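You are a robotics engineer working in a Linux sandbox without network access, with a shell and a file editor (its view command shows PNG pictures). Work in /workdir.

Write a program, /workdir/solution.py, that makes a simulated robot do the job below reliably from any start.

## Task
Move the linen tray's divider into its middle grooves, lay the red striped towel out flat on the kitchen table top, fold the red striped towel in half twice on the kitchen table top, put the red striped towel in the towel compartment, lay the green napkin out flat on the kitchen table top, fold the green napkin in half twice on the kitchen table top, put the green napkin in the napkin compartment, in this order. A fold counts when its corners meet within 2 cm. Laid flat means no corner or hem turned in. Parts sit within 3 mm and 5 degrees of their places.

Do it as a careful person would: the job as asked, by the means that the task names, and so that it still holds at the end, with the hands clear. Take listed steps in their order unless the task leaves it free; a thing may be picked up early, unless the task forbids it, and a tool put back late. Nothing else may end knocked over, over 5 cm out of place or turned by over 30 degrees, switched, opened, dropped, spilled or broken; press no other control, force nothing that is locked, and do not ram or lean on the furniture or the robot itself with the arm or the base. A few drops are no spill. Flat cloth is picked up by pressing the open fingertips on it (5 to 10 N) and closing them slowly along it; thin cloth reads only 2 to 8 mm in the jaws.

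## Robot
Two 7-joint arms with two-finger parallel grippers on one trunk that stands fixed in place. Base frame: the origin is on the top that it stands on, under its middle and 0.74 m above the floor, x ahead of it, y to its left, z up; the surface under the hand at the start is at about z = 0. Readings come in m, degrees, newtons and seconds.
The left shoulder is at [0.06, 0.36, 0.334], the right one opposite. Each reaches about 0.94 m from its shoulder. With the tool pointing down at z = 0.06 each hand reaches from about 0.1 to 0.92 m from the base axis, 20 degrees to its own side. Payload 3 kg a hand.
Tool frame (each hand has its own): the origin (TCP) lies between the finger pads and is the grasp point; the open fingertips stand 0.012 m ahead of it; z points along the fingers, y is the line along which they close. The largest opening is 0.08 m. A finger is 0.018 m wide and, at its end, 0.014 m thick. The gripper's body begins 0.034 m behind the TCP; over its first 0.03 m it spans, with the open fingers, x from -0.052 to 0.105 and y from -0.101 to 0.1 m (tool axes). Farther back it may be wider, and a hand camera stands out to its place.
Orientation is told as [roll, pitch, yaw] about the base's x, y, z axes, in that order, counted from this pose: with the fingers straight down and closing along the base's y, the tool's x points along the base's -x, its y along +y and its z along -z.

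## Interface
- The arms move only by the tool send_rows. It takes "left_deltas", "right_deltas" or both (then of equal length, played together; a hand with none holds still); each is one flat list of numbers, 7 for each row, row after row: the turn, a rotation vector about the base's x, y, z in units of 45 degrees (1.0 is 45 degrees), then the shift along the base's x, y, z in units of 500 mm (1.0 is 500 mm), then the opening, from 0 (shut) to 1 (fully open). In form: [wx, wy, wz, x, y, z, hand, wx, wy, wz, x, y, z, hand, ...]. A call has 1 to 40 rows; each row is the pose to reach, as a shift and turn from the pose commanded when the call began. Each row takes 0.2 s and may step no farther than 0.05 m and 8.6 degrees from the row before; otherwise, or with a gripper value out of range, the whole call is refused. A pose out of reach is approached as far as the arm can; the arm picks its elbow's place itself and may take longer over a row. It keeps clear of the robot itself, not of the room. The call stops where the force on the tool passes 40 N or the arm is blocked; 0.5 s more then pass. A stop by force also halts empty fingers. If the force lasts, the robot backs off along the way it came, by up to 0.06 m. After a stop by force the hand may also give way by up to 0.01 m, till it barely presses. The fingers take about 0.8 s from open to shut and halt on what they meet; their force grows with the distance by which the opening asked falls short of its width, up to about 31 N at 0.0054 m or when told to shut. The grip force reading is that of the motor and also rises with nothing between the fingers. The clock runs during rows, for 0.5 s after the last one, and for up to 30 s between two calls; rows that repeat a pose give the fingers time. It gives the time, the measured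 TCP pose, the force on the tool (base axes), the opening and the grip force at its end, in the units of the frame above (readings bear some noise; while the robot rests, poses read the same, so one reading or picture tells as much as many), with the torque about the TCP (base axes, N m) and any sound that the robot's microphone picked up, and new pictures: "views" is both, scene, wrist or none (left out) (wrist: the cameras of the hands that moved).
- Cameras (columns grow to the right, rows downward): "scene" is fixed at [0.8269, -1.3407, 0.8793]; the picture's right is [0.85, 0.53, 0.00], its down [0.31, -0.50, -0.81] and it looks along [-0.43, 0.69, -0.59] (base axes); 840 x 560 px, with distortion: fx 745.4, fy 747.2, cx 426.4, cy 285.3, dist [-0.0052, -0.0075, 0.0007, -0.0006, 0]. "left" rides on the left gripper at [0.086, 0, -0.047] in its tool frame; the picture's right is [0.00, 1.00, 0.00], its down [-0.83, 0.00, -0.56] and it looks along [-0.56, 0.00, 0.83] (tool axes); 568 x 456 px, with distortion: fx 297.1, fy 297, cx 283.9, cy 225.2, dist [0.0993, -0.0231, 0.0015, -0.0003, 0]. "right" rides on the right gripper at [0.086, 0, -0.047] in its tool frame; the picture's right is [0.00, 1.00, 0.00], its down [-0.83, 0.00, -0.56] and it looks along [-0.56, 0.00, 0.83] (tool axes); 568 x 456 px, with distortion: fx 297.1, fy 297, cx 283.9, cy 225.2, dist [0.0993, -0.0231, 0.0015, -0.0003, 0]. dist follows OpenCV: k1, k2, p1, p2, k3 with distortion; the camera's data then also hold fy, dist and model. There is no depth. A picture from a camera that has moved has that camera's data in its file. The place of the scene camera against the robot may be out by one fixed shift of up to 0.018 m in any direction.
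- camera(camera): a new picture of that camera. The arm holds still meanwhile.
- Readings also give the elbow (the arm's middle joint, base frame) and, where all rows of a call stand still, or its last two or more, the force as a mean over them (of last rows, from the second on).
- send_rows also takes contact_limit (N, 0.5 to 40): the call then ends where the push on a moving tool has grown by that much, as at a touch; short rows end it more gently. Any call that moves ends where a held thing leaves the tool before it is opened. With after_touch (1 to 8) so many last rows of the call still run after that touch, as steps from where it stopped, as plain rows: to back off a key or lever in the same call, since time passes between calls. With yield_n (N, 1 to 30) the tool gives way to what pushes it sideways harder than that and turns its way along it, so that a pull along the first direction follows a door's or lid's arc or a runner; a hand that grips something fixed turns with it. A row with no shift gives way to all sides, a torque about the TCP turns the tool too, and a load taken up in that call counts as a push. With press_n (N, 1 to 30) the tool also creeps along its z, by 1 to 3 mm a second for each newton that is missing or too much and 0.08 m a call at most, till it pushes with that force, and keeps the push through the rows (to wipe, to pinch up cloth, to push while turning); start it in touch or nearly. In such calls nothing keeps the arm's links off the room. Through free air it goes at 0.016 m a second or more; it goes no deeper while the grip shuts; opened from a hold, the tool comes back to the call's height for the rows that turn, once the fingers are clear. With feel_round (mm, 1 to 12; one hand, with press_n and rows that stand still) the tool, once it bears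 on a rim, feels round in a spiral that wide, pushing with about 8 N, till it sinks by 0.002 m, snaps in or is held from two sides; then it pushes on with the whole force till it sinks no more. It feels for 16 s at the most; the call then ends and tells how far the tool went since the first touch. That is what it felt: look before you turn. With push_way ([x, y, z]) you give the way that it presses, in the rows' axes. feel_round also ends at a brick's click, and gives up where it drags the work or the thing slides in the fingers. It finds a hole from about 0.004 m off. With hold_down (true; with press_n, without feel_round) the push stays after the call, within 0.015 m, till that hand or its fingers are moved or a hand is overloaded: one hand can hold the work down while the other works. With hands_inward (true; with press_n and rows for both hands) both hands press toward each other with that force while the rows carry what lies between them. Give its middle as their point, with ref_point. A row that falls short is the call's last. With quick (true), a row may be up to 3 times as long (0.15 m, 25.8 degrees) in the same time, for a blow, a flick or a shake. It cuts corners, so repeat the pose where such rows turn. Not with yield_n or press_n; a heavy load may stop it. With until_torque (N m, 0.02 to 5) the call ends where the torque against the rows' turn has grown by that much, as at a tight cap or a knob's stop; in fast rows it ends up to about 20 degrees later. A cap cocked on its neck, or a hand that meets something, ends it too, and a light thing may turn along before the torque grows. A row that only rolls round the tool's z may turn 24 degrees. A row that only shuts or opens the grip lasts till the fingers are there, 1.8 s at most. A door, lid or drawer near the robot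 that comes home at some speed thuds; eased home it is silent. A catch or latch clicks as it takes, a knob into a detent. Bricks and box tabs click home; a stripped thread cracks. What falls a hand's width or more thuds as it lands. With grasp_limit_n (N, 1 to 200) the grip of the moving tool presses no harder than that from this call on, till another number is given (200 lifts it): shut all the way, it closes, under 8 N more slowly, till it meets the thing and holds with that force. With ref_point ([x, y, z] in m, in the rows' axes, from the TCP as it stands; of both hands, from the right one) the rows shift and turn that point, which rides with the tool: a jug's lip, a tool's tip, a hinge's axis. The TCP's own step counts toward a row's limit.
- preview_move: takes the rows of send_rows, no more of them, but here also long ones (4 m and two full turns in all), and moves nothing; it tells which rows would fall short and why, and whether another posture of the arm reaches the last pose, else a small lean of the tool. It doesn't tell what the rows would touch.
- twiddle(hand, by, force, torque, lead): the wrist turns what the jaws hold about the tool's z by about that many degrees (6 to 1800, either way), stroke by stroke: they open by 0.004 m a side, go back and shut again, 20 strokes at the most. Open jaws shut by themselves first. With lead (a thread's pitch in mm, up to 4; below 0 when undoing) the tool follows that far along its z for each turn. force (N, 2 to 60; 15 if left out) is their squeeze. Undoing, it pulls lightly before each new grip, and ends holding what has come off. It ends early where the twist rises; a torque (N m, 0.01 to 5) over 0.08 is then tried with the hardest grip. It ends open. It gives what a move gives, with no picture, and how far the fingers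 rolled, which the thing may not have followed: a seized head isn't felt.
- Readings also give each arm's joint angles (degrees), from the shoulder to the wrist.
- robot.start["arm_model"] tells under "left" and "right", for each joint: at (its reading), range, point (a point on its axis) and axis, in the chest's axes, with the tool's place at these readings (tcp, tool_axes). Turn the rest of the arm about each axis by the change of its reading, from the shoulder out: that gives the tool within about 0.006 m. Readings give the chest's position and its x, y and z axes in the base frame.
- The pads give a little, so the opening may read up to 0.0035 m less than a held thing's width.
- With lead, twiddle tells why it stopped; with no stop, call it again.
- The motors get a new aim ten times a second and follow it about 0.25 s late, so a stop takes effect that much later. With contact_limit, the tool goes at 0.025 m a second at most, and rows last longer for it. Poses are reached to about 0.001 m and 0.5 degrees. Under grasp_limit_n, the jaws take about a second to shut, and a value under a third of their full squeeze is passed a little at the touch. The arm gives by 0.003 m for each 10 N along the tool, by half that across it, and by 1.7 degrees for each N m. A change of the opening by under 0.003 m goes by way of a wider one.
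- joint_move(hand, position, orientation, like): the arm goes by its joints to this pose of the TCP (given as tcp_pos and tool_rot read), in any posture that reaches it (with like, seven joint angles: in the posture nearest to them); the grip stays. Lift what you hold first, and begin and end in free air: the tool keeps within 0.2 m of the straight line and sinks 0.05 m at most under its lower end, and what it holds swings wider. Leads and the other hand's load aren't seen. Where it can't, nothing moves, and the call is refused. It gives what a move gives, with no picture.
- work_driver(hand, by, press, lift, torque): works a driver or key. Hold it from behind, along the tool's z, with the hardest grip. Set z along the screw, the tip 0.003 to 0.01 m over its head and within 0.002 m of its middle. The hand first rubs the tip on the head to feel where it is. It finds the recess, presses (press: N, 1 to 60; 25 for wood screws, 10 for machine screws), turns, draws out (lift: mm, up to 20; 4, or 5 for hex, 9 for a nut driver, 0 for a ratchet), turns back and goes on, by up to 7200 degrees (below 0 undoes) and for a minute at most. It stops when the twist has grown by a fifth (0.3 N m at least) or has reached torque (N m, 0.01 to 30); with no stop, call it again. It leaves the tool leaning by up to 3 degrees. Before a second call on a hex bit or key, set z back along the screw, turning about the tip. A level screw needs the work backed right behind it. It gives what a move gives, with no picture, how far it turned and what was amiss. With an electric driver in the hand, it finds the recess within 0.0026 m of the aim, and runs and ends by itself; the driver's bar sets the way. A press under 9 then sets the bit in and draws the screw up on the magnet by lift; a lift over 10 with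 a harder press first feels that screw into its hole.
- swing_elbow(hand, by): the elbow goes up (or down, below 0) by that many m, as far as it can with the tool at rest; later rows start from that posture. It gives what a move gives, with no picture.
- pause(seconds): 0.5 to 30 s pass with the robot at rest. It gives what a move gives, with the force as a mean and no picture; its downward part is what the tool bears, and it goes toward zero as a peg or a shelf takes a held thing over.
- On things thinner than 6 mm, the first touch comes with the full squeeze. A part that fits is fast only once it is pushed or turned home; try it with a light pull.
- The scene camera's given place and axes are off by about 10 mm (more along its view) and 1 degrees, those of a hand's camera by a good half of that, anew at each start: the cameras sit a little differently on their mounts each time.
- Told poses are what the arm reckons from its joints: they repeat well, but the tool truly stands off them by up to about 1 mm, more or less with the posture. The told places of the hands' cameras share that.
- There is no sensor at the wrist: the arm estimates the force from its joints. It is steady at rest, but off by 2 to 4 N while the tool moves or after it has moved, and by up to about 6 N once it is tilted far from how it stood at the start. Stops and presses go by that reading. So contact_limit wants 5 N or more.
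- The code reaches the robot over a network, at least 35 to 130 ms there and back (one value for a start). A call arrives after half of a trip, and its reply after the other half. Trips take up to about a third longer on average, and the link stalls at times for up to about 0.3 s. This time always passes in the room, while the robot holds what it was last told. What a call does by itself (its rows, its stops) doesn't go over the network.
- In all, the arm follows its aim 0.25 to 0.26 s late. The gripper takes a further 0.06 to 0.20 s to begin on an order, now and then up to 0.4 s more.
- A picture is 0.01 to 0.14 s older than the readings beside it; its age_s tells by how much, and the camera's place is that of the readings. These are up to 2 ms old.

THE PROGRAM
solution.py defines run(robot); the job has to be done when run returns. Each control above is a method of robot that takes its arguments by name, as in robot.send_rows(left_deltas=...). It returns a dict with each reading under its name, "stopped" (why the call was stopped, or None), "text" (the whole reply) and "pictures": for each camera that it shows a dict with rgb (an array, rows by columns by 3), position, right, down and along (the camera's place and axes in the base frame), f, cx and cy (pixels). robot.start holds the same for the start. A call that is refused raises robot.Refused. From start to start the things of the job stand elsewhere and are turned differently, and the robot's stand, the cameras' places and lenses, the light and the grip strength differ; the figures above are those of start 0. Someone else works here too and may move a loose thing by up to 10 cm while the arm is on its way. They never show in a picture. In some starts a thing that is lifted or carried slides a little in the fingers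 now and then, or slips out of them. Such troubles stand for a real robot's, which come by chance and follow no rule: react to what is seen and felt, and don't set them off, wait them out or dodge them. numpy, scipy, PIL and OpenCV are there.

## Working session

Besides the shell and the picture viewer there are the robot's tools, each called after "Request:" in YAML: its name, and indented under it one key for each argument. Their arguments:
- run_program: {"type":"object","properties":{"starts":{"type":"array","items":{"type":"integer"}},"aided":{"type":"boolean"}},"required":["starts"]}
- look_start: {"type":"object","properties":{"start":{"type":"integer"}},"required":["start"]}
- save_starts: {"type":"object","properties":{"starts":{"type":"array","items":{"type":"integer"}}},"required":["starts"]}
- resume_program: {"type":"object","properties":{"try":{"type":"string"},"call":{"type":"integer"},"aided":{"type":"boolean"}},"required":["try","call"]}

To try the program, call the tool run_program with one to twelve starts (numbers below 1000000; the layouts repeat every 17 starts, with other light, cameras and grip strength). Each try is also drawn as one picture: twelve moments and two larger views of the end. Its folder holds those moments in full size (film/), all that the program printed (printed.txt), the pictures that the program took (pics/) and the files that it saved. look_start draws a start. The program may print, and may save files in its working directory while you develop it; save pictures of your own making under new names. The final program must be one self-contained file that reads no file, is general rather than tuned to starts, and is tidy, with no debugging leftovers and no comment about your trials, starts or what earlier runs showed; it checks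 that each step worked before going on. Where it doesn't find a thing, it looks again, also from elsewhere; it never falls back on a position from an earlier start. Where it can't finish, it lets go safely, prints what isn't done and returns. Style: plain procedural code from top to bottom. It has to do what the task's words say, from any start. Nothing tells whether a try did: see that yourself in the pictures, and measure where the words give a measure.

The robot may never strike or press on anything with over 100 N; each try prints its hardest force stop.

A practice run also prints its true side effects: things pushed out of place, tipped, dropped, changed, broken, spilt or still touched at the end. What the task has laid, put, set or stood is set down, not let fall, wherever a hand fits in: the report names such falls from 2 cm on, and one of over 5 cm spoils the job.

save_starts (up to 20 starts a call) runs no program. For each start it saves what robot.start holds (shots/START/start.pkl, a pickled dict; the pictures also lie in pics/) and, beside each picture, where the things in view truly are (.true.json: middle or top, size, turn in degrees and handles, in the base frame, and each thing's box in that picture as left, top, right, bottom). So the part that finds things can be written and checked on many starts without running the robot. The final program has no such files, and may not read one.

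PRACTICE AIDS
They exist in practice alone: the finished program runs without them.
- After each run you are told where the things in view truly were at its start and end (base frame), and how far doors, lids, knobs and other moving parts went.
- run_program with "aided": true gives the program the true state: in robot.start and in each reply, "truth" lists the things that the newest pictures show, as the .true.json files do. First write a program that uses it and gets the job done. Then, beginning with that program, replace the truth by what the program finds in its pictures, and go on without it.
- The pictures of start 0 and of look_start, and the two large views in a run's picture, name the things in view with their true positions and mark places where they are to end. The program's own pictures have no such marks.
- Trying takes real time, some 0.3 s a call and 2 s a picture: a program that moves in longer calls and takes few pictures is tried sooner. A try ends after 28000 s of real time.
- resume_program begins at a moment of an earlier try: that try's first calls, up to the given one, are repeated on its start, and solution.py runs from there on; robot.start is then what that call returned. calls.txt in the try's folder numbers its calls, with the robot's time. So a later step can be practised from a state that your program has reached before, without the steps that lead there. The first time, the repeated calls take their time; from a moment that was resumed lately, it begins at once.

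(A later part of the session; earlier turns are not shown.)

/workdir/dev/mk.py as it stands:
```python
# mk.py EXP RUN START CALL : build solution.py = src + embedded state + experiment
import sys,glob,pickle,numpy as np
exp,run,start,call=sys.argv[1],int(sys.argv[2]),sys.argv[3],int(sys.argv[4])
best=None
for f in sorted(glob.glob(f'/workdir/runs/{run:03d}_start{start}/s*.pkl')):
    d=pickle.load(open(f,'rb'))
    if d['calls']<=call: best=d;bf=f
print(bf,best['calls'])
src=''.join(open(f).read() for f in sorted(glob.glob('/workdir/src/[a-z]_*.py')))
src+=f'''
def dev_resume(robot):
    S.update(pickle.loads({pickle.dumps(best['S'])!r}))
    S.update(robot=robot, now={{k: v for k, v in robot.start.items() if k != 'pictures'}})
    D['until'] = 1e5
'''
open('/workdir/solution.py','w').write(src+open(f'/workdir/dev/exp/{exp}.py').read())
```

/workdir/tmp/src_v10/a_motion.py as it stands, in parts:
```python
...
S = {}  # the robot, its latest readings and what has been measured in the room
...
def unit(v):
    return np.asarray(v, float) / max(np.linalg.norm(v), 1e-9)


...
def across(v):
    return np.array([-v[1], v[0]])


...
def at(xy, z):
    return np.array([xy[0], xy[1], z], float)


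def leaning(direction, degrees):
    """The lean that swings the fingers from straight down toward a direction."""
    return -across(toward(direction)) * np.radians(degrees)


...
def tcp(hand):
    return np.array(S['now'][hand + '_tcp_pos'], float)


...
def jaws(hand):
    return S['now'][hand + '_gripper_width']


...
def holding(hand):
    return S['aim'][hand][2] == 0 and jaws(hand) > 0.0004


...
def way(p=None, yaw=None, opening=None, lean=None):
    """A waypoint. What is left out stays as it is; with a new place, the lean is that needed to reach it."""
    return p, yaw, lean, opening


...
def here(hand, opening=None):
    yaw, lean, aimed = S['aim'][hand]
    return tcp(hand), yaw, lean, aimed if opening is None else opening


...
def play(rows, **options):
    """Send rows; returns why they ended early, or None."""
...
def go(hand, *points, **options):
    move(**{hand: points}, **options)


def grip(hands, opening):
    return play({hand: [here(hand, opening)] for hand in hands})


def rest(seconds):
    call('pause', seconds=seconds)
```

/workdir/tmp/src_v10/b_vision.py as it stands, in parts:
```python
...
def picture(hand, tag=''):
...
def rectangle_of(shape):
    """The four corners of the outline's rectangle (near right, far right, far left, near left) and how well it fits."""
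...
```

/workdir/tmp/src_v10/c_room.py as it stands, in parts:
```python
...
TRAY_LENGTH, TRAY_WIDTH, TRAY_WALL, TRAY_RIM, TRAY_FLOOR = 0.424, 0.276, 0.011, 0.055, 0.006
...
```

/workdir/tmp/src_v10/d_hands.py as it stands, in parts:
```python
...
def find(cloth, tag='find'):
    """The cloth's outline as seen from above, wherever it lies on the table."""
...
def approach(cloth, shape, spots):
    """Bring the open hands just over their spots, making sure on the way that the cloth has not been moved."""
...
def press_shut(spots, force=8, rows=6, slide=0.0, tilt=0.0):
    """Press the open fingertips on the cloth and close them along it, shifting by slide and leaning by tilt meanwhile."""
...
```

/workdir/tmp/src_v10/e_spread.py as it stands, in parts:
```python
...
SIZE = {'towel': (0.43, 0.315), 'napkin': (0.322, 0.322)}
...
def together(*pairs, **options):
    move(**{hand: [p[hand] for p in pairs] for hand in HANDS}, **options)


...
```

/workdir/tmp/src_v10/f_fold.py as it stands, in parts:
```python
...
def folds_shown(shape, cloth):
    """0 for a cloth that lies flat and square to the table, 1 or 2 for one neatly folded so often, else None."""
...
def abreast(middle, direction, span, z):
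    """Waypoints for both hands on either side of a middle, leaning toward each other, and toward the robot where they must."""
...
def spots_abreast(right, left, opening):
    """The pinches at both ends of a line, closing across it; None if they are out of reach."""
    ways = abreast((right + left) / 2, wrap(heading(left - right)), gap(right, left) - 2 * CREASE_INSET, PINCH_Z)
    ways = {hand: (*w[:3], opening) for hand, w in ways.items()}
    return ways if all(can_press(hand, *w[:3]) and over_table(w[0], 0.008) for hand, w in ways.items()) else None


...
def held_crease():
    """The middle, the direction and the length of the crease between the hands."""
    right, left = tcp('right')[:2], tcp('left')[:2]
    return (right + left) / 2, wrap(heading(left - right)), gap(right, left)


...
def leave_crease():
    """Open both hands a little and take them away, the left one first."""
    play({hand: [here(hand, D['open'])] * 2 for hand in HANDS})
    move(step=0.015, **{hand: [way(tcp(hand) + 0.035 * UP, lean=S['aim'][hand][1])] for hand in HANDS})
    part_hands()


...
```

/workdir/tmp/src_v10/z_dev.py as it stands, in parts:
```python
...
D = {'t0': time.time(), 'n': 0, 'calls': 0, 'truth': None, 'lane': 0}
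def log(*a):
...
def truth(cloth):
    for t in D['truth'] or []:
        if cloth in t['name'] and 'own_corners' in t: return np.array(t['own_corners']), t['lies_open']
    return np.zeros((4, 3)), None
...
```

```bash
cd /workdir && cat src/b_vision.py src/c_room.py
```

```text
# ---------------------------------------------------------------- cameras

MM = 0.001


def remount(pic, fix):
    """The picture with its camera's place corrected by a turn and a shift in the camera's own axes."""
    return {**pic, 'axes': Rotation.from_rotvec(fix[:3]).as_matrix() @ pic['axes'],
            'position': pic['position'] + fix[3:] @ pic['axes']}


def picture(hand, tag=''):
    raw = call('camera', camera=hand)['pictures'][hand]
    pic = {'rgb': np.ascontiguousarray(raw['rgb']), 'hand': hand, 'opening': jaws(hand), 'tool': (tcp(hand), axes(hand)),
           'position': np.array(raw['position'], float),
           'axes': np.array([raw['right'], raw['down'], raw['along']], float),
           'lens': np.array([[raw['f'], 0, raw['cx']], [0, raw.get('fy', raw['f']), raw['cy']], [0, 0, 1]], float),
           'dist': np.array(raw.get('dist', np.zeros(5)), float)}
    pic = remount(pic, S['mount'][hand])
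    dev_save(pic, tag)
    return pic


def pixels(pic, points):
    q = (np.asarray(points, float) - pic['position']) @ pic['axes'].T
    depth = np.maximum(q[..., 2], 1e-3)
    x, y = q[..., 0] / depth, q[..., 1] / depth
    k1, k2, p1, p2, k3 = pic['dist']
    r2 = x * x + y * y
    swell = 1 + r2 * (k1 + r2 * (k2 + r2 * k3))
    u = pic['lens'][0, 0] * (x * swell + 2 * p1 * x * y + p2 * (r2 + 2 * x * x)) + pic['lens'][0, 2]
    v = pic['lens'][1, 1] * (y * swell + p1 * (r2 + 2 * y * y) + 2 * p2 * x * y) + pic['lens'][1, 2]
    return np.where((r2 < 2.2)[..., None], np.stack([u, v], -1), -99.0)


def on_table(pic, uv):
    flat = cv2.undistortPoints(np.asarray(uv, float).reshape(-1, 1, 2), pic['lens'], pic['dist']).reshape(-1, 2)
    rays = np.c_[flat, np.ones(len(flat))] @ pic['axes']
    return (pic['position'] - rays * (pic['position'][2] / rays[:, 2:]))[:, :2]


def clear_of_fingers(pic):
    """The pixels that the hand's own fingers do not cover."""
    clear = np.ones(pic['rgb'].shape[:2], np.uint8)
    clear[:2] = clear[-2:] = clear[:, :2] = clear[:, -2:] = 0
    origin, turn = pic['tool']
    for side in (-1, 1):
        finger = np.array([(x, side * (pic['opening'] / 2 + y), z) for x in (-0.01, 0.01)
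                           for y, z in ((-0.002, 0.0125), (0.014, 0.0125), (-0.001, -0.016), (0.012, -0.033), (0.023, -0.02), (0.027, -0.027))])
        uv = pixels(pic, origin + finger @ turn.T)
        cv2.fillConvexPoly(clear, cv2.convexHull(uv[uv[:, 1] > 0].astype(np.int32)), 0)
    return clear


def redraw(pic, points):
    """The colours that the picture shows at a grid of points, and which of them it shows."""
    uv = pixels(pic, points).astype(np.float32)
    rgb = cv2.remap(pic['rgb'], uv, None, cv2.INTER_LINEAR).astype(np.float32)
    return rgb, cv2.remap(clear_of_fingers(pic), uv, None, cv2.INTER_NEAREST) > 0


def grid(box, z):
    """Points a millimetre apart in a level box (x from, x to, y from, y to): rows along x, columns along y."""
    x, y = np.meshgrid(np.arange(box[0], box[1], MM), np.arange(box[2], box[3], MM), indexing='ij')
    return np.stack([x, y, np.full_like(x, z)], -1)


def blur(image, sigma):
    return cv2.GaussianBlur(image.astype(np.float32), (0, 0), sigma)


def morph(mask, operation, size):
    disc = cv2.getStructuringElement(cv2.MORPH_ELLIPSE, (2 * size + 1, 2 * size + 1))
    return cv2.morphologyEx(mask.astype(np.uint8), operation, disc) > 0


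def colours(rgb, sigma=0.9):
    """Hue in degrees, saturation and brightness."""
    rgb = blur(rgb, sigma)
    r, g, b = rgb[..., 0], rgb[..., 1], rgb[..., 2]
    bright = np.maximum(np.maximum(r, g), b)
    hue = np.degrees(np.arctan2(np.sqrt(3) * (g - b), 2 * r - g - b))
    return hue, (bright - np.minimum(np.minimum(r, g), b)) / (bright + 1), bright


def wooden(pic, rgb):
    hue, saturation, bright = colours(rgb, 1.5)
    wood_hue, wood_saturation = S['wood'][pic['hand']]
    return (np.abs(hue - wood_hue + 1) < 5.5) & (saturation > wood_saturation - 0.17) & (bright > 25)


def learn_wood(pic, box):
    rgb, seen = redraw(pic, grid(box, 0))
    hue, saturation, _ = colours(rgb, 1.5)
    S['wood'][pic['hand']] = float(np.median(hue[seen])), float(np.median(saturation[seen]))


def grain(pic, box):
    rgb, seen = redraw(pic, grid(box, 0))
    light = np.log(rgb[..., 0] + rgb[..., 1] + 8)
    bare = morph(morph(wooden(pic, rgb), cv2.MORPH_CLOSE, 2) & seen, cv2.MORPH_ERODE, 5)
    return np.clip(blur(light, 1) - blur(light, 4), -0.06, 0.06), bare


def grain_matches(one, two, box, reach):
    """Where patches of the table's grain lie in two views, and how firmly each is fixed in each direction."""
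    (first, bare_first), (second, bare_second) = one, two
    half, rim = 24, 24 + reach
    matches = []
    for i in range(rim, first.shape[0] - rim, 20):
        for j in range(rim, first.shape[1] - rim, 20):
            patch = np.s_[i - half:i + half + 1, j - half:j + half + 1]
            if not (bare_first[patch].all() and bare_second[patch].all()):
                continue
            fit = cv2.matchTemplate(second[i - rim:i + rim + 1, j - rim:j + rim + 1], first[patch], cv2.TM_CCOEFF_NORMED)
            a, b = np.unravel_index(np.argmax(fit), fit.shape)
            if fit[a, b] < 0.6 or not (0 < a < 2 * reach and 0 < b < 2 * reach):
                continue
            n = fit[a - 1:a + 2, b - 1:b + 2]
            skew = (n[0, 0] + n[2, 2] - n[0, 2] - n[2, 0]) / 4
            peak = -np.array([[n[0, 1] + n[2, 1] - 2 * n[1, 1], skew], [skew, n[1, 0] + n[1, 2] - 2 * n[1, 1]]])
            firmness, directions = np.linalg.eigh(peak)
            if firmness[0] > 1e-3:
                shift = np.clip(np.linalg.solve(peak, [(n[2, 1] - n[0, 1]) / 2, (n[1, 2] - n[1, 0]) / 2]), -1, 1)
                p = np.array([box[0] + i * MM, box[2] + j * MM])
                matches.append((at(p, 0), at(p + (shift + [a - reach, b - reach]) * MM, 0),
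                                (directions * np.sqrt(firmness / firmness[1])).T))
    return matches


def mount_error(pics, box):
    """The correction of a hand camera's place that makes its views of the table's grain agree."""
    fix = np.zeros(6)
    for reach in (20, 5):
        fixed = [remount(pic, fix) for pic in pics]
        grains = [grain(pic, box) for pic in fixed]
        pairs = []
        for a in range(len(pics)):
            for b in range(a):
                matches = grain_matches(grains[a], grains[b], box, reach)
                if matches:
                    p, q, weight = map(np.array, zip(*matches))
                    pairs.append((pics[a], pixels(fixed[a], p), pics[b], pixels(fixed[b], q), weight))
        for scale in (4.0, 1.0, 0.4):
            fix = least_squares(disagreement, fix, args=(pairs,), loss='cauchy', f_scale=scale, x_scale=0.005).x
    log('mount', np.degrees(fix[:3]), fix[3:], [len(p[1]) for p in pairs], np.median(np.abs(disagreement(fix, pairs))))
    return fix


def disagreement(fix, pairs):
    gaps = [np.einsum('nij,nj->ni', weight, on_table(remount(one, fix), u) - on_table(remount(two, fix), v)).ravel()
            for one, u, two, v, weight in pairs]
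    return np.concatenate(gaps + [0.04 * fix]) / MM


# ---------------------------------------------------------------- seeing cloth

def dyed(pic, cloth, hue, saturation, bright):
    """Where the cloth's own colour shows."""
    wood_hue = S['wood'][pic['hand']][0]
    vivid = saturation * bright > 5
    if cloth == 'towel':
        return vivid & (hue < wood_hue - 12) & (hue > -35) & (saturation > 0.2)
    return vivid & (hue > wood_hue + 24) & (hue < 165) & (saturation > 0.12)


def over_table(p, margin=0.0):
    table = S['table']
    return (p[..., 0] < table['front'] - margin) & (p[..., 1] < table['left'] - margin) & (p[..., 1] > table['right'] + margin)


def see_cloth(pic, cloth, box, z=0.002):
    """The outline of the cloth as it lies in the box, or None."""
    points = grid(box, z)
    rgb, seen = redraw(pic, points)
    hue, saturation, bright = colours(rgb)
    colour = morph(seen & over_table(points, -0.08) & dyed(pic, cloth, hue, saturation, bright), cv2.MORPH_OPEN, 1)
    mask = colour
    if cloth == 'towel':
        stripes = seen & over_table(points, 0.003) & ~over_tray(points, 0.004) & morph(colour, cv2.MORPH_DILATE, 15)
        stripes &= (saturation < S['wood'][pic['hand']][1] - 0.2) & (bright > 45)
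        mask = colour | morph(stripes, cv2.MORPH_OPEN, 1)
    mask = morph(mask, cv2.MORPH_CLOSE, 4)
    contours = cv2.findContours(mask.astype(np.uint8), cv2.RETR_EXTERNAL, cv2.CHAIN_APPROX_NONE)[0]
    contour = max(contours, key=cv2.contourArea, default=None)
    if contour is None or cv2.contourArea(contour) < 400:
        return None
    mask = cv2.drawContours(np.zeros(mask.shape, np.uint8), [contour], -1, 1, -1) > 0
    cells = contour[:, 0, ::-1]
    unseen = morph(np.pad(~seen, 1, constant_values=True), cv2.MORPH_DILATE, 5)[1:-1, 1:-1]
    shape = {'box': box, 'mask': mask, 'colour': colour, 'area': mask.sum() * MM * MM, 'middle': points[mask].mean(0)[:2],
             'cut': unseen[cells[:, 0], cells[:, 1]].any(), 'unseen': unseen, 'outline': evenly(cells * MM + [box[0], box[2]])}
    shape['corners'] = corners_of(shape)
    return shape


def evenly(loop):
    """A closed line, counterclockwise, with its points a millimetre apart."""
    if np.sum(loop[:, 0] * np.roll(loop[:, 1], -1) - loop[:, 1] * np.roll(loop[:, 0], -1)) < 0:
        loop = loop[::-1]
    loop = (np.roll(loop, 1, 0) + loop + np.roll(loop, -1, 0)) / 3
    loop = np.r_[loop, loop[:1]]
    run = np.r_[0, np.cumsum(np.linalg.norm(np.diff(loop, axis=0), axis=1))]
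    marks = np.arange(0, run[-1], MM)
    return np.c_[np.interp(marks, run, loop[:, 0]), np.interp(marks, run, loop[:, 1])]


def lookup(shape, layer, p):
    cell = np.round((np.asarray(p) - [shape['box'][0], shape['box'][2]]) / MM).astype(int)
    return layer[np.clip(cell[..., 0], 0, layer.shape[0] - 1), np.clip(cell[..., 1], 0, layer.shape[1] - 1)]


def line_through(points):
    """A point of the best line, its direction from the first point to the last, and the points' scatter about it."""
    middle = points.mean(0)
    direction = np.linalg.svd(points - middle, full_matrices=False)[2][0]
    direction *= np.sign(direction @ (points[-1] - points[0])) or 1
    return middle, direction, float(np.std((points - middle) @ across(direction)))


def crossing(p, d, q, e):
    sine = across(e) @ d
    return p + d * (across(e) @ (q - p)) / sine if abs(sine) > 0.05 else (p + q) / 2


def corners_of(shape):
    """The outline's jutting corners: place, the directions of both edges, angle, and how far from clean each is."""
    line = shape['outline']
    count = len(line)
    back, ahead = np.roll(line, 22, 0) - line, np.roll(line, -22, 0) - line
    angle = np.degrees(np.arctan2(back[:, 1], back[:, 0]) - np.arctan2(ahead[:, 1], ahead[:, 0])) % 360
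    corners = []
    for k in np.flatnonzero(angle < 135):
        if np.argmin(angle[np.arange(k - 15, k + 16) % count]) != 15 or lookup(shape, shape['unseen'], line[k]):
            continue
        p, d, rough_back = line_through(line[(k - np.arange(7, 40)) % count])
        q, e, rough_ahead = line_through(line[(k + np.arange(7, 40)) % count])
        point = crossing(p, d, q, e)
        blunt = np.linalg.norm(line - point, axis=1).min()
        opening = (heading(d) - heading(e)) % 360
        corners.append({'at': point if blunt < 0.008 else line[k], 'index': k, 'back': d, 'ahead': e, 'angle': opening,
                        'flaw': abs(opening - 90) / 25 + blunt / 0.012 + (rough_back + rough_ahead) / 0.004})
    return corners


def rectangle_of(shape):
    """The four corners of the outline's rectangle (near right, far right, far left, near left) and how well it fits."""
    line = shape['outline']
    quad = cv2.boxPoints(cv2.minAreaRect((line / MM).astype(np.float32))).astype(float) * MM
    quad = quad[np.argsort([wrap(heading(p - quad.mean(0))) for p in quad])]
    sides = []
    for a, b in zip(quad, np.roll(quad, -1, 0)):
        along, inward = (line - a) @ unit(b - a), (line - a) @ across(unit(b - a))
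        near = line[(inward < 0.03) & (along > 0.15 * gap(a, b)) & (along < 0.85 * gap(a, b))]
        sides.append(line_through(near)[:2] if len(near) > 10 else (a, unit(b - a)))
    quad = np.array([crossing(*sides[k - 1], *sides[k]) for k in range(4)])
    missing = [np.linalg.norm(line - p, axis=1).min() for p in quad]
    inside = [cv2.pointPolygonTest((quad / MM).astype(np.float32), tuple(p / MM), True) * MM for p in line[::4]]
    return {'quad': quad, 'missing': np.array(missing), 'stray': float(np.abs(inside).max()),
            'depth': (gap(quad[0], quad[1]) + gap(quad[2], quad[3])) / 2,
            'length': (gap(quad[1], quad[2]) + gap(quad[3], quad[0])) / 2}


def stripe_directions(shape):
    """The direction in which the towel's stripes run at each place of its outline's box."""
    inner = morph(shape['mask'], cv2.MORPH_ERODE, 6)
    dx, dy = np.gradient(blur(shape['colour'], 2.0))
    return np.degrees(np.arctan2(blur(2 * dx * dy * inner, 12), blur((dx * dx - dy * dy) * inner, 12))) / 2 + 90


def hanging_end(pic, cloth, top):
    """The height of the lowest point of a cloth that hangs from top, or None."""
    sideways = at(across(unit(top[:2] - pic['position'][:2])), 0)
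    z, offset = np.meshgrid(np.arange(top[2] - 0.08, 0, -MM), np.arange(-0.17, 0.17, MM), indexing='ij')
    rgb, seen = redraw(pic, at(top, 0) + offset[..., None] * sideways + z[..., None] * UP)
    mask = morph(seen & dyed(pic, cloth, *colours(rgb, 1.2)), cv2.MORPH_OPEN, 1)
    count, labels = cv2.connectedComponents(morph(mask, cv2.MORPH_DILATE, 10 if cloth == 'towel' else 4).astype(np.uint8))
    sizes = np.bincount(labels[mask], minlength=count)
    return float(z[mask & (labels == np.argmax(sizes))].min()) if sizes.max() > 1200 else None


# ---------------------------------------------------------------- seeing the table and the tray

TRAY_LENGTH, TRAY_WIDTH, TRAY_WALL, TRAY_RIM, TRAY_FLOOR = 0.424, 0.276, 0.011, 0.055, 0.006
DIVIDER_TOP = 0.084


def table_edge(pic, box, axis):
    """Where an edge of the table crosses a box: its x (axis 0) or its y (axis 1)."""
    rgb, seen = redraw(pic, grid(box, 0))
    hue, saturation, _ = colours(rgb)
    pale = np.ma.median(np.ma.array(hue / 10 - saturation / 0.2, mask=~seen), axis=1 - axis)
    wood = np.ma.array(wooden(pic, rgb), mask=~seen).mean(axis=1 - axis)
    inner, outer = (np.s_[:-6], np.s_[6:]) if box[2 * axis] > 0 else (np.s_[6:], np.s_[:-6])
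    step = (np.ma.minimum(pale[outer] - pale[inner], 3) * wood[inner] * (1 - wood[outer])).filled(0)
    if step.max() < 0.1:
        raise Trouble('an edge of the table was not found')
    return box[2 * axis] + (np.argmax(step) + 3) * MM


def in_tray(tray, along, sideways, z):
    """Points given in the tray's own axes."""
    along, sideways, z = np.broadcast_arrays(along, sideways, z)
    xy = tray['middle'] + along[..., None] * tray['along'] + sideways[..., None] * across(tray['along'])
    return np.concatenate([xy, z[..., None]], -1)


def over_tray(p, margin=0.0):
    d = np.asarray(p)[..., :2] - S['tray']['middle']
    along = S['tray']['along']
    return (np.abs(d @ along) < TRAY_LENGTH / 2 + margin) & (np.abs(d @ across(along)) < TRAY_WIDTH / 2 + margin)


def lightness(pic, points):
    rgb, seen = redraw(pic, points)
    return np.log(rgb[..., 1] + 6), seen


def rim_fit(pic, middle, angle, reach, cell):
    """The best place near middle for the tray's rim, a light band on all four sides, at one angle, and how well it fits."""
    tray = {'middle': middle, 'along': toward(angle)}
    m, n, r, w = [int(round(size / cell)) for size in (TRAY_LENGTH / 2, TRAY_WIDTH / 2, reach, TRAY_WALL)]
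    i, j = np.ogrid[-m - r - 4:m + r + 5, -n - r - 4:n + r + 5]
    light, seen = lightness(pic, in_tray(tray, i * cell, j * cell, TRAY_RIM))
    di, dj = [np.clip(d * MM / cell, -0.03, 0.03) * morph(seen, cv2.MORPH_ERODE, 3) for d in np.gradient(blur(light, 1))]
    di, dj = cv2.blur(di.astype(np.float32), (2 * n + 1, 1)), cv2.blur(dj.astype(np.float32), (1, 2 * m + 1))
    i, j = np.ogrid[m + 4:m + 2 * r + 5, n + 4:n + 2 * r + 5]
    sides = [di[i - m, j] - di[i - m + w, j], di[i + m - w, j] - di[i + m, j],
             dj[i, j - n] - dj[i, j - n + w], dj[i, j + n - w] - dj[i, j + n]]
    fit = blur(np.prod(np.maximum(sides, 0.001), axis=0) ** 0.25, 0.7) / 0.06
    a, b = np.unravel_index(np.argmax(fit), fit.shape)
    return float(fit[a, b]), angle, in_tray(tray, (a - r) * cell, (b - r) * cell, 0.0)[:2]


def see_tray(pic):
    """The tray's middle and its long direction, or None."""
    fit, angle, middle = max((rim_fit(pic, pic['position'][:2], a, 0.16, 2 * MM) for a in range(-44, 45, 2)), key=lambda f: f[0])
    fit, angle, middle = max((rim_fit(pic, middle, angle + a, 0.006, MM) for a in np.arange(-2, 2.1, 0.25)), key=lambda f: f[0])
    log('tray', fit, angle, middle)
    return {'middle': middle, 'along': toward(angle)} if fit > 0.35 else None


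def trough(values, offsets, width):
    """The offset of the trough that runs through a grid of values (a row for each offset), and its depth."""
    profile = np.median(values, axis=1)
    cells = int(width / (offsets[1] - offsets[0]))
    smooth = np.convolve(profile, np.ones(cells) / cells, 'same')
    contrast = np.minimum(np.roll(smooth, cells), np.roll(smooth, -cells)) - smooth
    k = 2 * cells + np.argmax(contrast[2 * cells:-2 * cells])
    near = np.s_[k - cells:k + cells + 1]
    weight = np.clip((smooth[k] + contrast[k] - profile[near]) / max(contrast[k], 1e-3) - 0.3, 1e-6, 0.4)
    return float(weight @ offsets[near] / weight.sum()), float(contrast[k])


def see_grooves(pic, tray):
    """The tray's place, refined on its pair of middle grooves; None if they do not show."""
    offsets = np.arange(-0.03, 0.03, 0.00025)
    ends = []
    for side in (-1, 1):
        wall = side * (TRAY_WIDTH / 2 - 0.009)
        light, _ = lightness(pic, in_tray(tray, offsets[:, None], wall, np.linspace(0.025, 0.05, 12)))
        offset, contrast = trough(light, offsets, 0.007)
        log('groove', offset, contrast)
        if contrast < 0.12:
            return None
        ends.append(in_tray(tray, offset, wall, 0.0)[:2])
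    return {'middle': (ends[0] + ends[1]) / 2, 'along': -across(unit(ends[1] - ends[0]))}


def see_divider(pic, tray):
    """Roughly how far along the tray the divider stands: where it is much redder than the tray."""
    offsets = np.arange(-TRAY_LENGTH / 2, TRAY_LENGTH / 2, MM)
    rgb, _ = redraw(pic, in_tray(tray, offsets[:, None], np.linspace(-0.1, 0.1, 40), DIVIDER_TOP - 0.004))
    hue = np.median(colours(rgb)[0], axis=1)
    brown = np.flatnonzero(hue < 0.6 * hue.min() + 0.4 * np.median(hue))
    log('divider', offsets[brown[[0, -1]]], np.median(hue) - hue.min())
    if np.median(hue) - hue.min() < 5:
        return None
    eye = (pic['position'][:2] - tray['middle']) @ tray['along']
    ends = offsets[brown[[0, -1]]] + [0.003, -0.003]
    return float(ends[np.argmax(np.abs(ends - eye))])


def see_divider_edge(pic, tray, rough):
    """From straight above: how far along the tray the divider's top edge is, or None."""
    offsets = np.arange(rough - 0.025, rough + 0.025, 0.00025)
    rgb, _ = redraw(pic, in_tray(tray, offsets[:, None], np.linspace(-0.04, 0.04, 40), DIVIDER_TOP))
    offset, contrast = trough(colours(rgb)[0], offsets, 0.006)
    log('divider edge', offset, contrast)
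    return offset if contrast > 3 else None


def word_match(ink, word):
    """How much a patch of ink, with its line running along the rows, looks like a word."""
    page = cv2.putText(np.zeros((90, 400), np.uint8), word, (10, 70), cv2.FONT_HERSHEY_SIMPLEX, 2, 255, 7)
    x, y, w, h = cv2.boundingRect(page)
    page = blur(cv2.resize(page[y:y + h, x:x + w], ink.shape[::-1], interpolation=cv2.INTER_AREA), 1.5)
    return max(np.corrcoef(blur(ink, 1.5).ravel(), view.ravel())[0, 1] for view in (page, page[::-1, ::-1]))


def read_labels(pic, tray):
    """For each cloth, the half of the tray that bears its label: 1 for the far one, -1 for the near one."""
    votes = 0
    for half in (-1, 1):
        along, sideways = np.meshgrid(half * 0.055 + np.arange(-0.04, 0.04, MM), np.arange(-0.11, 0.11, MM), indexing='ij')
        light = blur(lightness(pic, in_tray(tray, along, sideways, TRAY_FLOOR))[0], 0.7)
        ink = cv2.morphologyEx(light, cv2.MORPH_BLACKHAT, np.ones((9, 9), np.uint8))
        x, y, w, h = cv2.boundingRect(morph(ink > 0.4 * np.percentile(ink, 98), cv2.MORPH_OPEN, 1).astype(np.uint8))
        ink = np.minimum(ink[y:y + h, x:x + w], 0.6 * np.percentile(ink, 98))
        votes += half * (word_match(ink, 'TOWELS') - word_match(ink, 'NAPKINS'))
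        log('label', half, w, h, word_match(ink, 'TOWELS'), word_match(ink, 'NAPKINS'))
    return {'towel': 1 if votes > 0 else -1, 'napkin': -1 if votes > 0 else 1}
```

```bash
cd /workdir && cat > dev/exp/e3.py <<'EOF'

def T(tag, hand='right'):
    picture(hand, tag); c = truth(D['cloth'])[0]
    log(tag.upper(), 'R', jaws('right'), tcp('right'), 'L', jaws('left'), tcp('left'), (np.round((c - D['c0']) * 1000)).astype(int).tolist())
def finish(cloth):
    middle, direction, span = held_crease()
    half, front, rim = SIZE[cloth][1] / 2, S['table']['front'], S['tray']['middle'][1] + TRAY_WIDTH / 2
    y, out = rim + 0.135 + span / 2, front + 0.038
    lifted = [((max(middle[0], front - 0.15), y - 0.01), half + 0.03), ((out, y - 0.015), half + 0.03)]
    laid = [((out, y - 0.015), half - 0.055), ((front - 0.05, y), 0.07), ((front - 0.1, y), 0.045), ((front + 0.0 - half, y), 0.03)]
    together(abreast(middle, direction, span, 0.05), *[abreast(p, 90, span, z) for p, z in lifted], step=0.025, ease=3)
    rest(0.5); D['c0'] = 0; T('hung')
    together(*[abreast(p, 90, span, z) for p, z in laid], step=0.02); T('laid')
    leave_crease()
    shape = find(cloth); log(folds_shown(shape, cloth))
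def run(robot):
    dev_resume(robot); cloth = D['cloth'] = 'towel'
    try:
        shape = find(cloth); D['c0'] = truth(cloth)[0]; log(D['c0'])
        quad = rectangle_of(shape)['quad']; right, left = (quad[0] + quad[1]) / 2, (quad[2] + quad[3]) / 2
        along = unit(left - right); shift = -0.0015 * across(along); right, left = right + shift, left + shift
        spots = spots_abreast(right, left + 0.006 * along, 0.05); yaw = spots['right'][1]
        spots['left'] = way(spots['left'][0], spots['left'][1], 0.05, leaning(yaw - 180, 15))
        approach(cloth, shape, spots)
        press_shut({'left': spots['left']}, 10); T('one')
        z = tcp('left')[2] + 0.002
        lean = leaning(yaw, 15); mid = tcp('left')[:2] - 0.105 * along
        go('right', way(at(mid, z + 0.02), lean=lean), step=0.025); T('over')
        go('right', way(at(mid, z), lean=lean), step=0.01); T('down')
        play({'right': [here('right', w) for w in [*np.linspace(0.05, 0.008, 6), 0.008]]}); T('mid')
        go('right', way(opening=0.045), way(opening=0.045), way(at(tcp('right'), z + 0.003), lean=lean), way(at(spots['right'][0], z + 0.003), lean=lean), way(at(spots['right'][0], z), lean=lean), step=0.025); T('end')
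        play({'right': [here('right', w) for w in [*np.linspace(0.045, 0, 6), 0]]}); grip(['right'], 0); T('two'); T('two', 'left')
        if holding('right'): finish(cloth)
    except Exception:
        log(traceback.format_exc())
EOF
python dev/mk.py e3 16 8 120
```

```text
/workdir/runs/016_start8/s031_left_find.pkl 120
```

Request:
resume_program:
  try: "016_start8"
  call: 120
  aided: true

```text
start 8: the program ran to its end; ended at 294 s after 32 calls; force stops 0; side effects: none; picture: runs/021_start8/film.png
truly, at the start (base frame, m): tray divider middle [0.243, -0.097, 0.045], turned 90.0 degrees; red striped towel middle [0.178, -0.674, 0.016], its own corners [[0.197, -0.75, 0.001], [0.277, -0.643, 0.001], [0.192, -0.558, 0.015], [0.015, -0.692, 0.001]], 32% lying open; towel compartment top [0.457, -0.097, 0.006], turned 90.0 degrees; green napkin middle [0.502, -0.695, 0.024], its own corners [[0.468, -0.682, 0.001], [0.519, -0.575, 0.001], [0.452, -0.665, 0.035], [0.508, -0.843, 0.001]], 19% lying open; napkin compartment top [0.249, -0.097, 0.006], turned 90.0 degrees; linen tray middle [0.353, -0.097, 0.028], turned 90.0 degrees
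truly, at the end (base frame, m): tray divider middle [0.243, -0.097, 0.045], turned 90.0 degrees; red striped towel middle [0.524, 0.294, 0.006], its own corners [[0.582, 0.167, 0.001], [0.563, 0.16, 0.001], [0.65, 0.291, -0.032], [0.657, 0.288, -0.017]], 31% lying open; towel compartment top [0.457, -0.097, 0.006], turned 90.0 degrees; green napkin middle [0.502, -0.695, 0.024], its own corners [[0.468, -0.682, 0.001], [0.519, -0.575, 0.001], [0.452, -0.665, 0.035], [0.508, -0.843, 0.001]], 19% lying open; napkin compartment top [0.249, -0.097, 0.006], turned 90.0 degrees; linen tray middle [0.353, -0.097, 0.028], turned 90.0 degrees
```

```bash
cd /workdir && cut -c1-260 runs/021_start8/log.txt; cd dev && python o.py raw 3 520 ../runs/021_start8/s*.pkl
```

```text
[2s 235.7 c1] [[0.591, 0.171, 0.003], [0.277, 0.171, 0.007], [0.273, 0.173, 0.002], [0.589, 0.176, 0.001]]
[11s 240.2 c3] still there 0.7387 0.0
[13s 240.2 c4] still there 0.7445 0.0
[44s 248.3 c8] PINCH ok L [0.437, 0.376, 0.016] [0, -14, -91] F[0, -1, 9] w0.0046 g29 q[24, 22, -22, 148, 69, 24, -155]
[46s 248.3 c9] ONE R 0.05 [0.4341, 0.1827, 0.0364] L 0.0046 [0.4371, 0.3761, 0.0158] [[0, 12, -1], [1, 16, 0], [1, 16, -1], [1, 10, 0]]
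[55s 249.9 c11] OVER R 0.05 [0.4353, 0.2712, 0.0381] L 0.0046 [0.4371, 0.3761, 0.0158] [[0, 12, -1], [1, 16, 0], [1, 16, -1], [1, 10, 0]]
[64s 251.2 c13] DOWN R 0.05 [0.4357, 0.2713, 0.0175] L 0.0046 [0.4371, 0.3761, 0.0158] [[0, 12, -1], [1, 16, 0], [1, 16, -1], [1, 10, 0]]
[132s 264.1 c15] MID R 0.0073 [0.4358, 0.2712, 0.0177] L 0.0046 [0.4371, 0.3761, 0.0158] [[-10, 8, -1], [18, 9, 0], [17, 9, -1], [-9, 6, 0]]
[147s 266.4 c17] END R 0.0451 [0.4339, 0.1813, 0.0178] L 0.0046 [0.4372, 0.3761, 0.0158] [[-10, 7, -1], [18, 8, 0], [17, 9, -1], [-9, 5, 0]]
[188s 274.7 c20] TWO R 0.0133 [0.4344, 0.1814, 0.018] L 0.0046 [0.4371, 0.3761, 0.0158] [[-14, 3, -1], [38, -3, 1], [27, -1, 0], [-13, 1, 0]]
[190s 274.7 c21] TWO R 0.0133 [0.4344, 0.1814, 0.018] L 0.0046 [0.4371, 0.3761, 0.0158] [[-14, 3, -1], [38, -3, 1], [27, -1, 0], [-13, 1, 0]]
[227s 280.3 c24] HUNG R 0.0133 [0.6441, 0.1612, 0.1869] L 0.0042 [0.6444, 0.356, 0.1844] [[652, 151, 38], [628, 146, 54], [542, 265, 1], [624, 244, 2]]
[256s 284.2 c26] LAID R 0.0133 [0.4495, 0.1763, 0.0297] L 0.0042 [0.4495, 0.371, 0.0307] [[583, 167, 1], [563, 160, 1], [651, 291, -30], [658, 288, -15]]
[280s 293.8 c32] RECT [[0.424, 0.1569], [0.6424, 0.1728], [0.6216, 0.4022], [0.4265, 0.3866]] [0.0034, 0.0594, 0.0348, 0.0042] 0.054 0.23 0.2073 0.0423 [[[0.582, 0.167, 0.001], [0.563, 0.16, 0.001], [0.65, 0.291, -0.032], [0.657, 0.288, -0.017]], 0.31]
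[280s 293.8 c32] None
```

View /workdir/tmp/m.jpg

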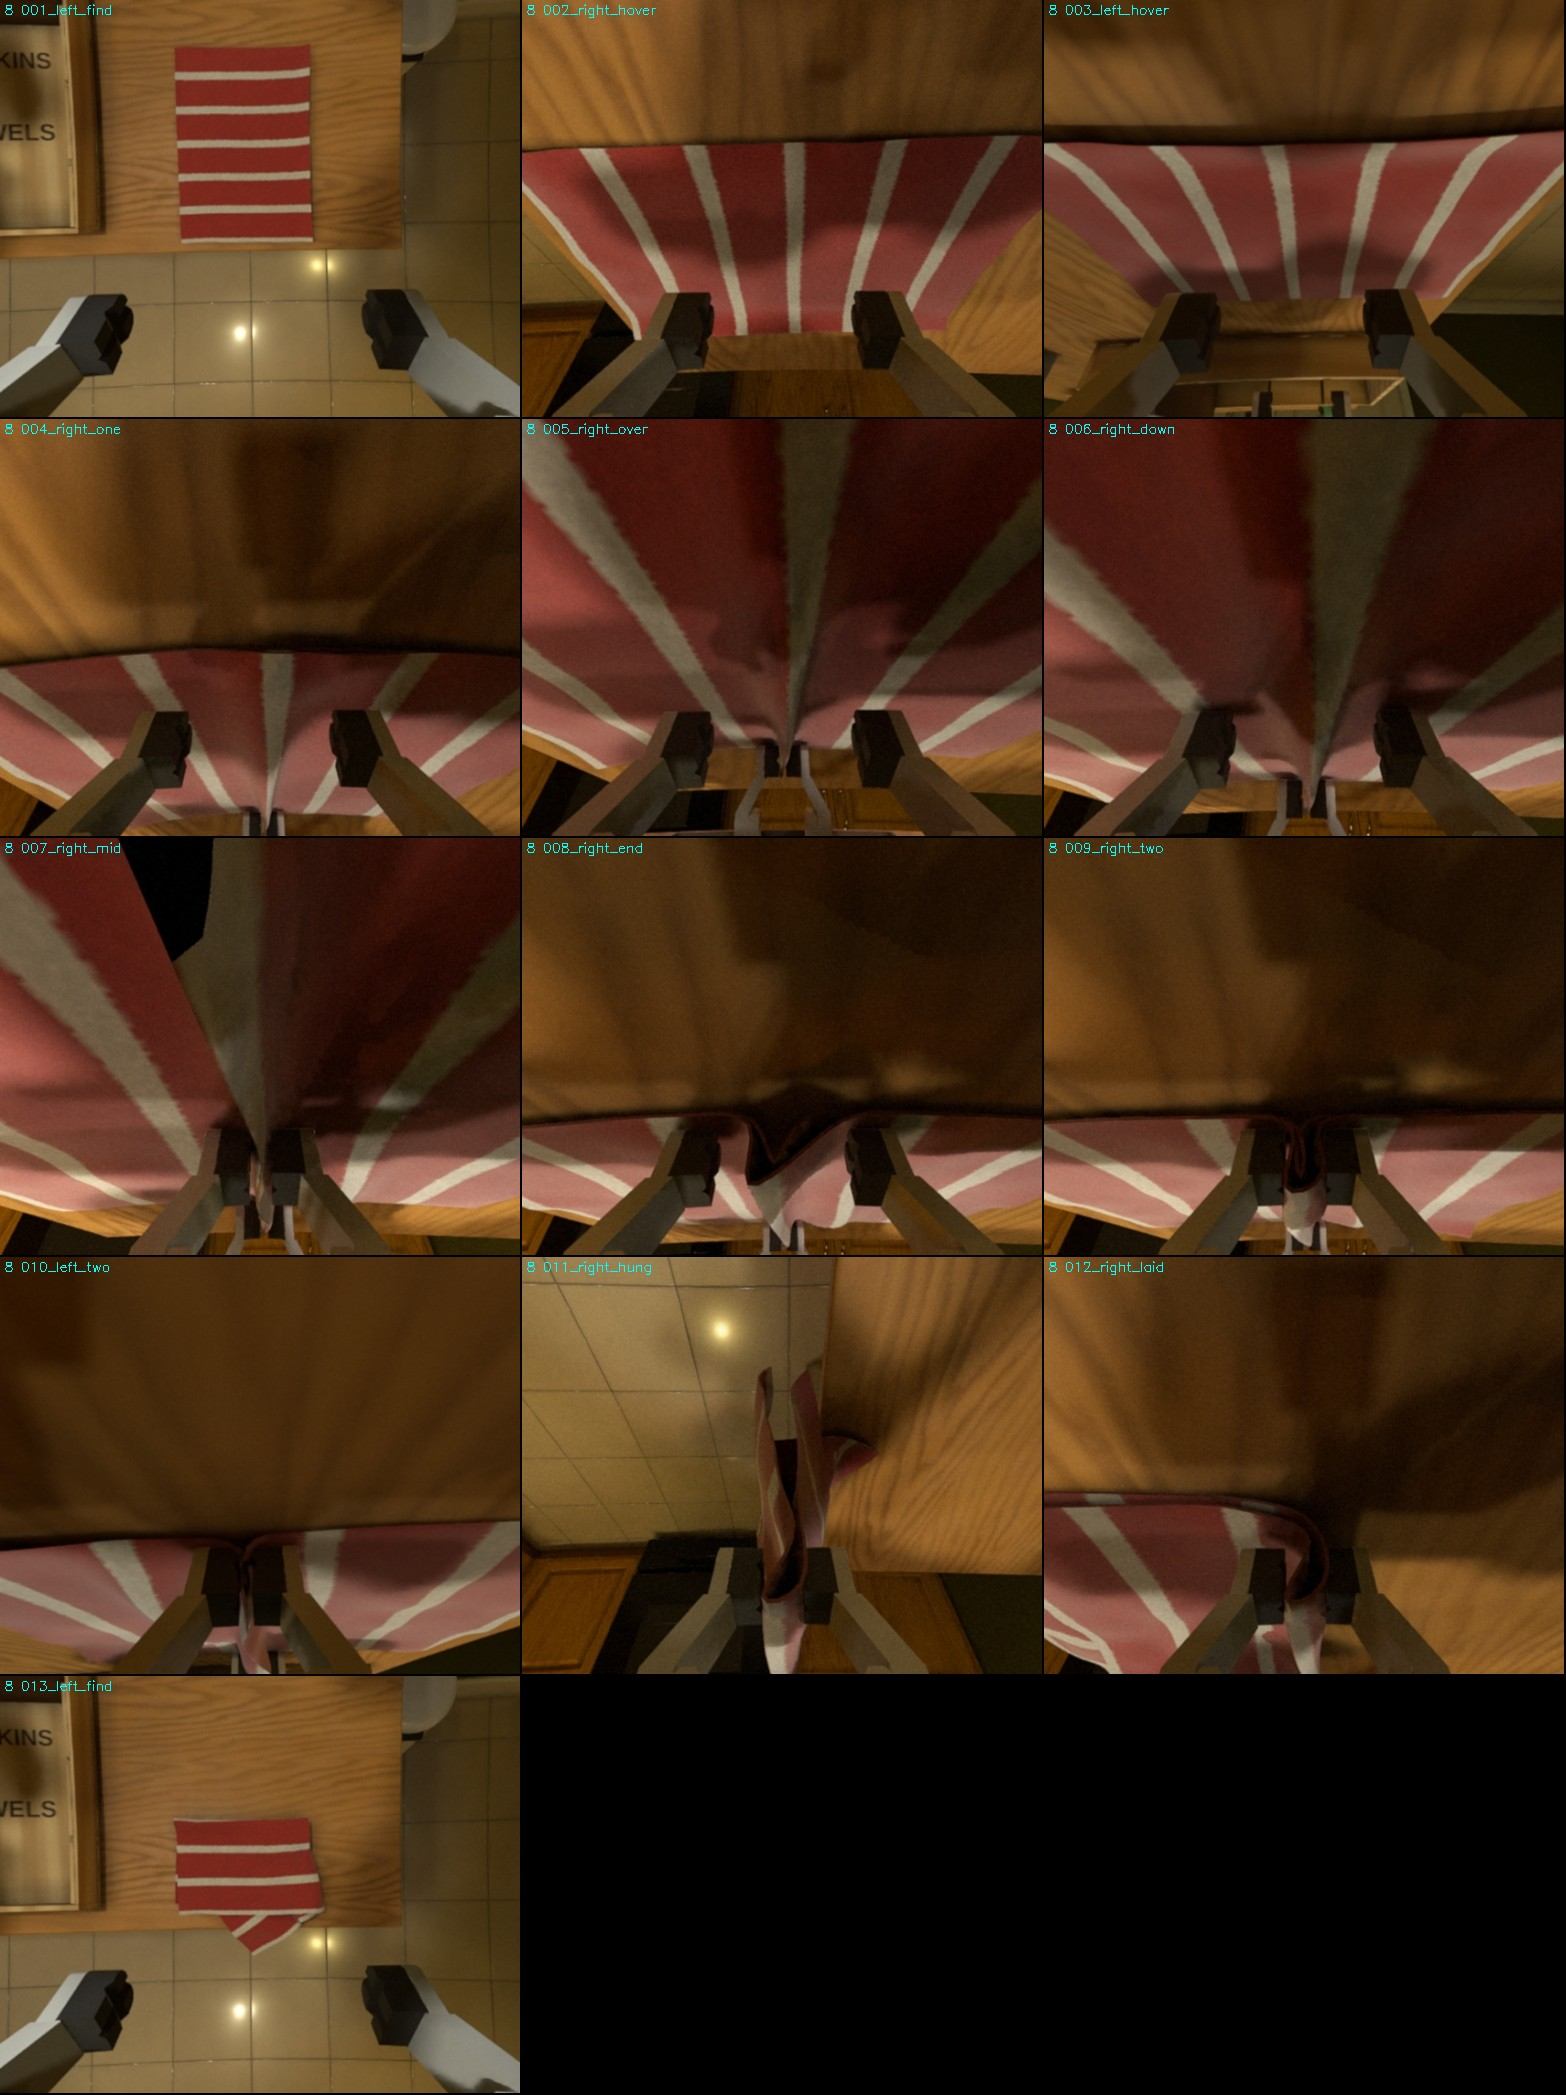

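```bash
cd /workdir && python - <<'EOF'
s=open('dev/exp/e3.py').read()
a=s.index("        go('right', way(at(mid, z + 0.02)")
b=s.index("        if holding('right'): finish")
s=s[:a]+'''        go('right', way(at(mid, z + 0.02), lean=lean), way(at(mid, z + 0.004), lean=lean), step=0.025)
        go('right', way(at(mid, z), lean=lean), step=0.01)
        play({'right': [(at(mid - 0.001 * k * along, z), yaw, lean, w) for k, w in enumerate([*np.linspace(0.05, 0.008, 8), 0.008, 0.008])]}); T('mid')
        go('right', way(at(spots['right'][0], z), lean=lean), step=0.008); T('end')
        grip(['right'], 0); T('two'); T('two', 'left')
'''+s[b:]
open('dev/exp/e4.py','w').write(s)
EOF
python dev/mk.py e4 16 8 120
```

```text
/workdir/runs/016_start8/s031_left_find.pkl 120
```

Request:
resume_program:
  try: "016_start8"
  call: 120
  aided: true

```text
start 8: the program ran to its end; ended at 287 s after 30 calls; force stops 0; side effects: none; picture: runs/022_start8/film.png
truly, at the start (base frame, m): tray divider middle [0.243, -0.097, 0.045], turned 90.0 degrees; red striped towel middle [0.178, -0.674, 0.016], its own corners [[0.197, -0.75, 0.001], [0.277, -0.643, 0.001], [0.192, -0.558, 0.015], [0.015, -0.692, 0.001]], 32% lying open; towel compartment top [0.457, -0.097, 0.006], turned 90.0 degrees; green napkin middle [0.502, -0.695, 0.024], its own corners [[0.468, -0.682, 0.001], [0.519, -0.575, 0.001], [0.452, -0.665, 0.035], [0.508, -0.843, 0.001]], 19% lying open; napkin compartment top [0.249, -0.097, 0.006], turned 90.0 degrees; linen tray middle [0.353, -0.097, 0.028], turned 90.0 degrees
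truly, at the end (base frame, m): tray divider middle [0.243, -0.097, 0.045], turned 90.0 degrees; red striped towel middle [0.507, 0.267, 0.004], its own corners [[0.582, 0.164, 0.005], [0.569, 0.16, 0.001], [0.581, 0.164, 0.003], [0.582, 0.167, 0.004]], 26% lying open; towel compartment top [0.457, -0.097, 0.006], turned 90.0 degrees; green napkin middle [0.502, -0.695, 0.024], its own corners [[0.468, -0.682, 0.001], [0.519, -0.575, 0.001], [0.452, -0.665, 0.035], [0.508, -0.843, 0.001]], 19% lying open; napkin compartment top [0.249, -0.097, 0.006], turned 90.0 degrees; linen tray middle [0.353, -0.097, 0.028], turned 90.0 degrees
```

```bash
cd /workdir && cut -c1-260 runs/022_start8/log.txt; cd dev && python o.py raw 4 400 ../runs/022_start8/s00[4-9]*.pkl ../runs/022_start8/s01*.pkl
```

```text
[2s 235.7 c1] [[0.591, 0.171, 0.003], [0.277, 0.171, 0.007], [0.273, 0.173, 0.002], [0.589, 0.176, 0.001]]
[10s 240.8 c3] still there 0.7383 0.0
[12s 240.8 c4] still there 0.7449 0.0
[83s 256.1 c9] RESHUT L [0.439, 0.376, 0.016] [0, -15, -90] F[1, -2, 13] w0.0042 g34 q[23, 22, -21, 148, 69, 25, -154]
[83s 256.1 c9] PINCH ok L [0.439, 0.376, 0.016] [0, -15, -90] F[1, -2, 13] w0.0042 g34 q[23, 22, -21, 148, 69, 25, -154]
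[85s 256.1 c10] ONE R 0.05 [0.4339, 0.1816, 0.0358] L 0.0042 [0.4391, 0.3758, 0.0156] [[1, 10, -1], [1, 18, 0], [1, 17, -1], [1, 8, 0]]
[132s 262.3 c14] MID R 0.0066 [0.4371, 0.2624, 0.0171] L 0.0042 [0.4391, 0.3757, 0.0156] [[-8, 7, -1], [16, 10, 0], [16, 10, -1], [-7, 5, 0]]
[158s 265.3 c16] END R 0.0066 [0.4336, 0.1828, 0.0186] L 0.0042 [0.4391, 0.3754, 0.0156] [[-17, -2, 0], [20, 5, 0], [20, 6, -1], [-16, -3, 0]]
[168s 266.7 c18] TWO R 0.0049 [0.4341, 0.1832, 0.0188] L 0.0042 [0.4391, 0.3754, 0.0156] [[-19, -3, -1], [21, 4, 0], [21, 5, -1], [-16, -3, 0]]
[170s 266.7 c19] TWO R 0.0049 [0.4341, 0.1832, 0.0188] L 0.0042 [0.4391, 0.3754, 0.0156] [[-19, -3, -1], [21, 4, 0], [21, 5, -1], [-16, -3, 0]]
[203s 272.4 c22] HUNG R 0.0049 [0.6441, 0.161, 0.1859] L 0.0042 [0.6431, 0.3513, 0.1836] [[651, 141, 40], [625, 144, 40], [645, 146, 31], [653, 148, 32]]
[231s 276.5 c24] LAID R 0.0049 [0.45, 0.1769, 0.0319] L 0.0042 [0.4496, 0.3679, 0.0304] [[583, 162, 5], [570, 158, 1], [581, 162, 3], [582, 165, 4]]
[263s 287.0 c30] RECT [[0.4247, 0.1597], [0.5852, 0.1612], [0.5865, 0.3807], [0.4255, 0.3795]] [0.0007, 0.0024, 0.0025, 0.0007] 0.0029 0.2197 0.1607 0.0357 [[[0.582, 0.164, 0.005], [0.569, 0.16, 0.001], [0.581, 0.164, 0.003], [0.582, 0.167, 0.004]], 0.26]
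[263s 287.0 c30] 2
```

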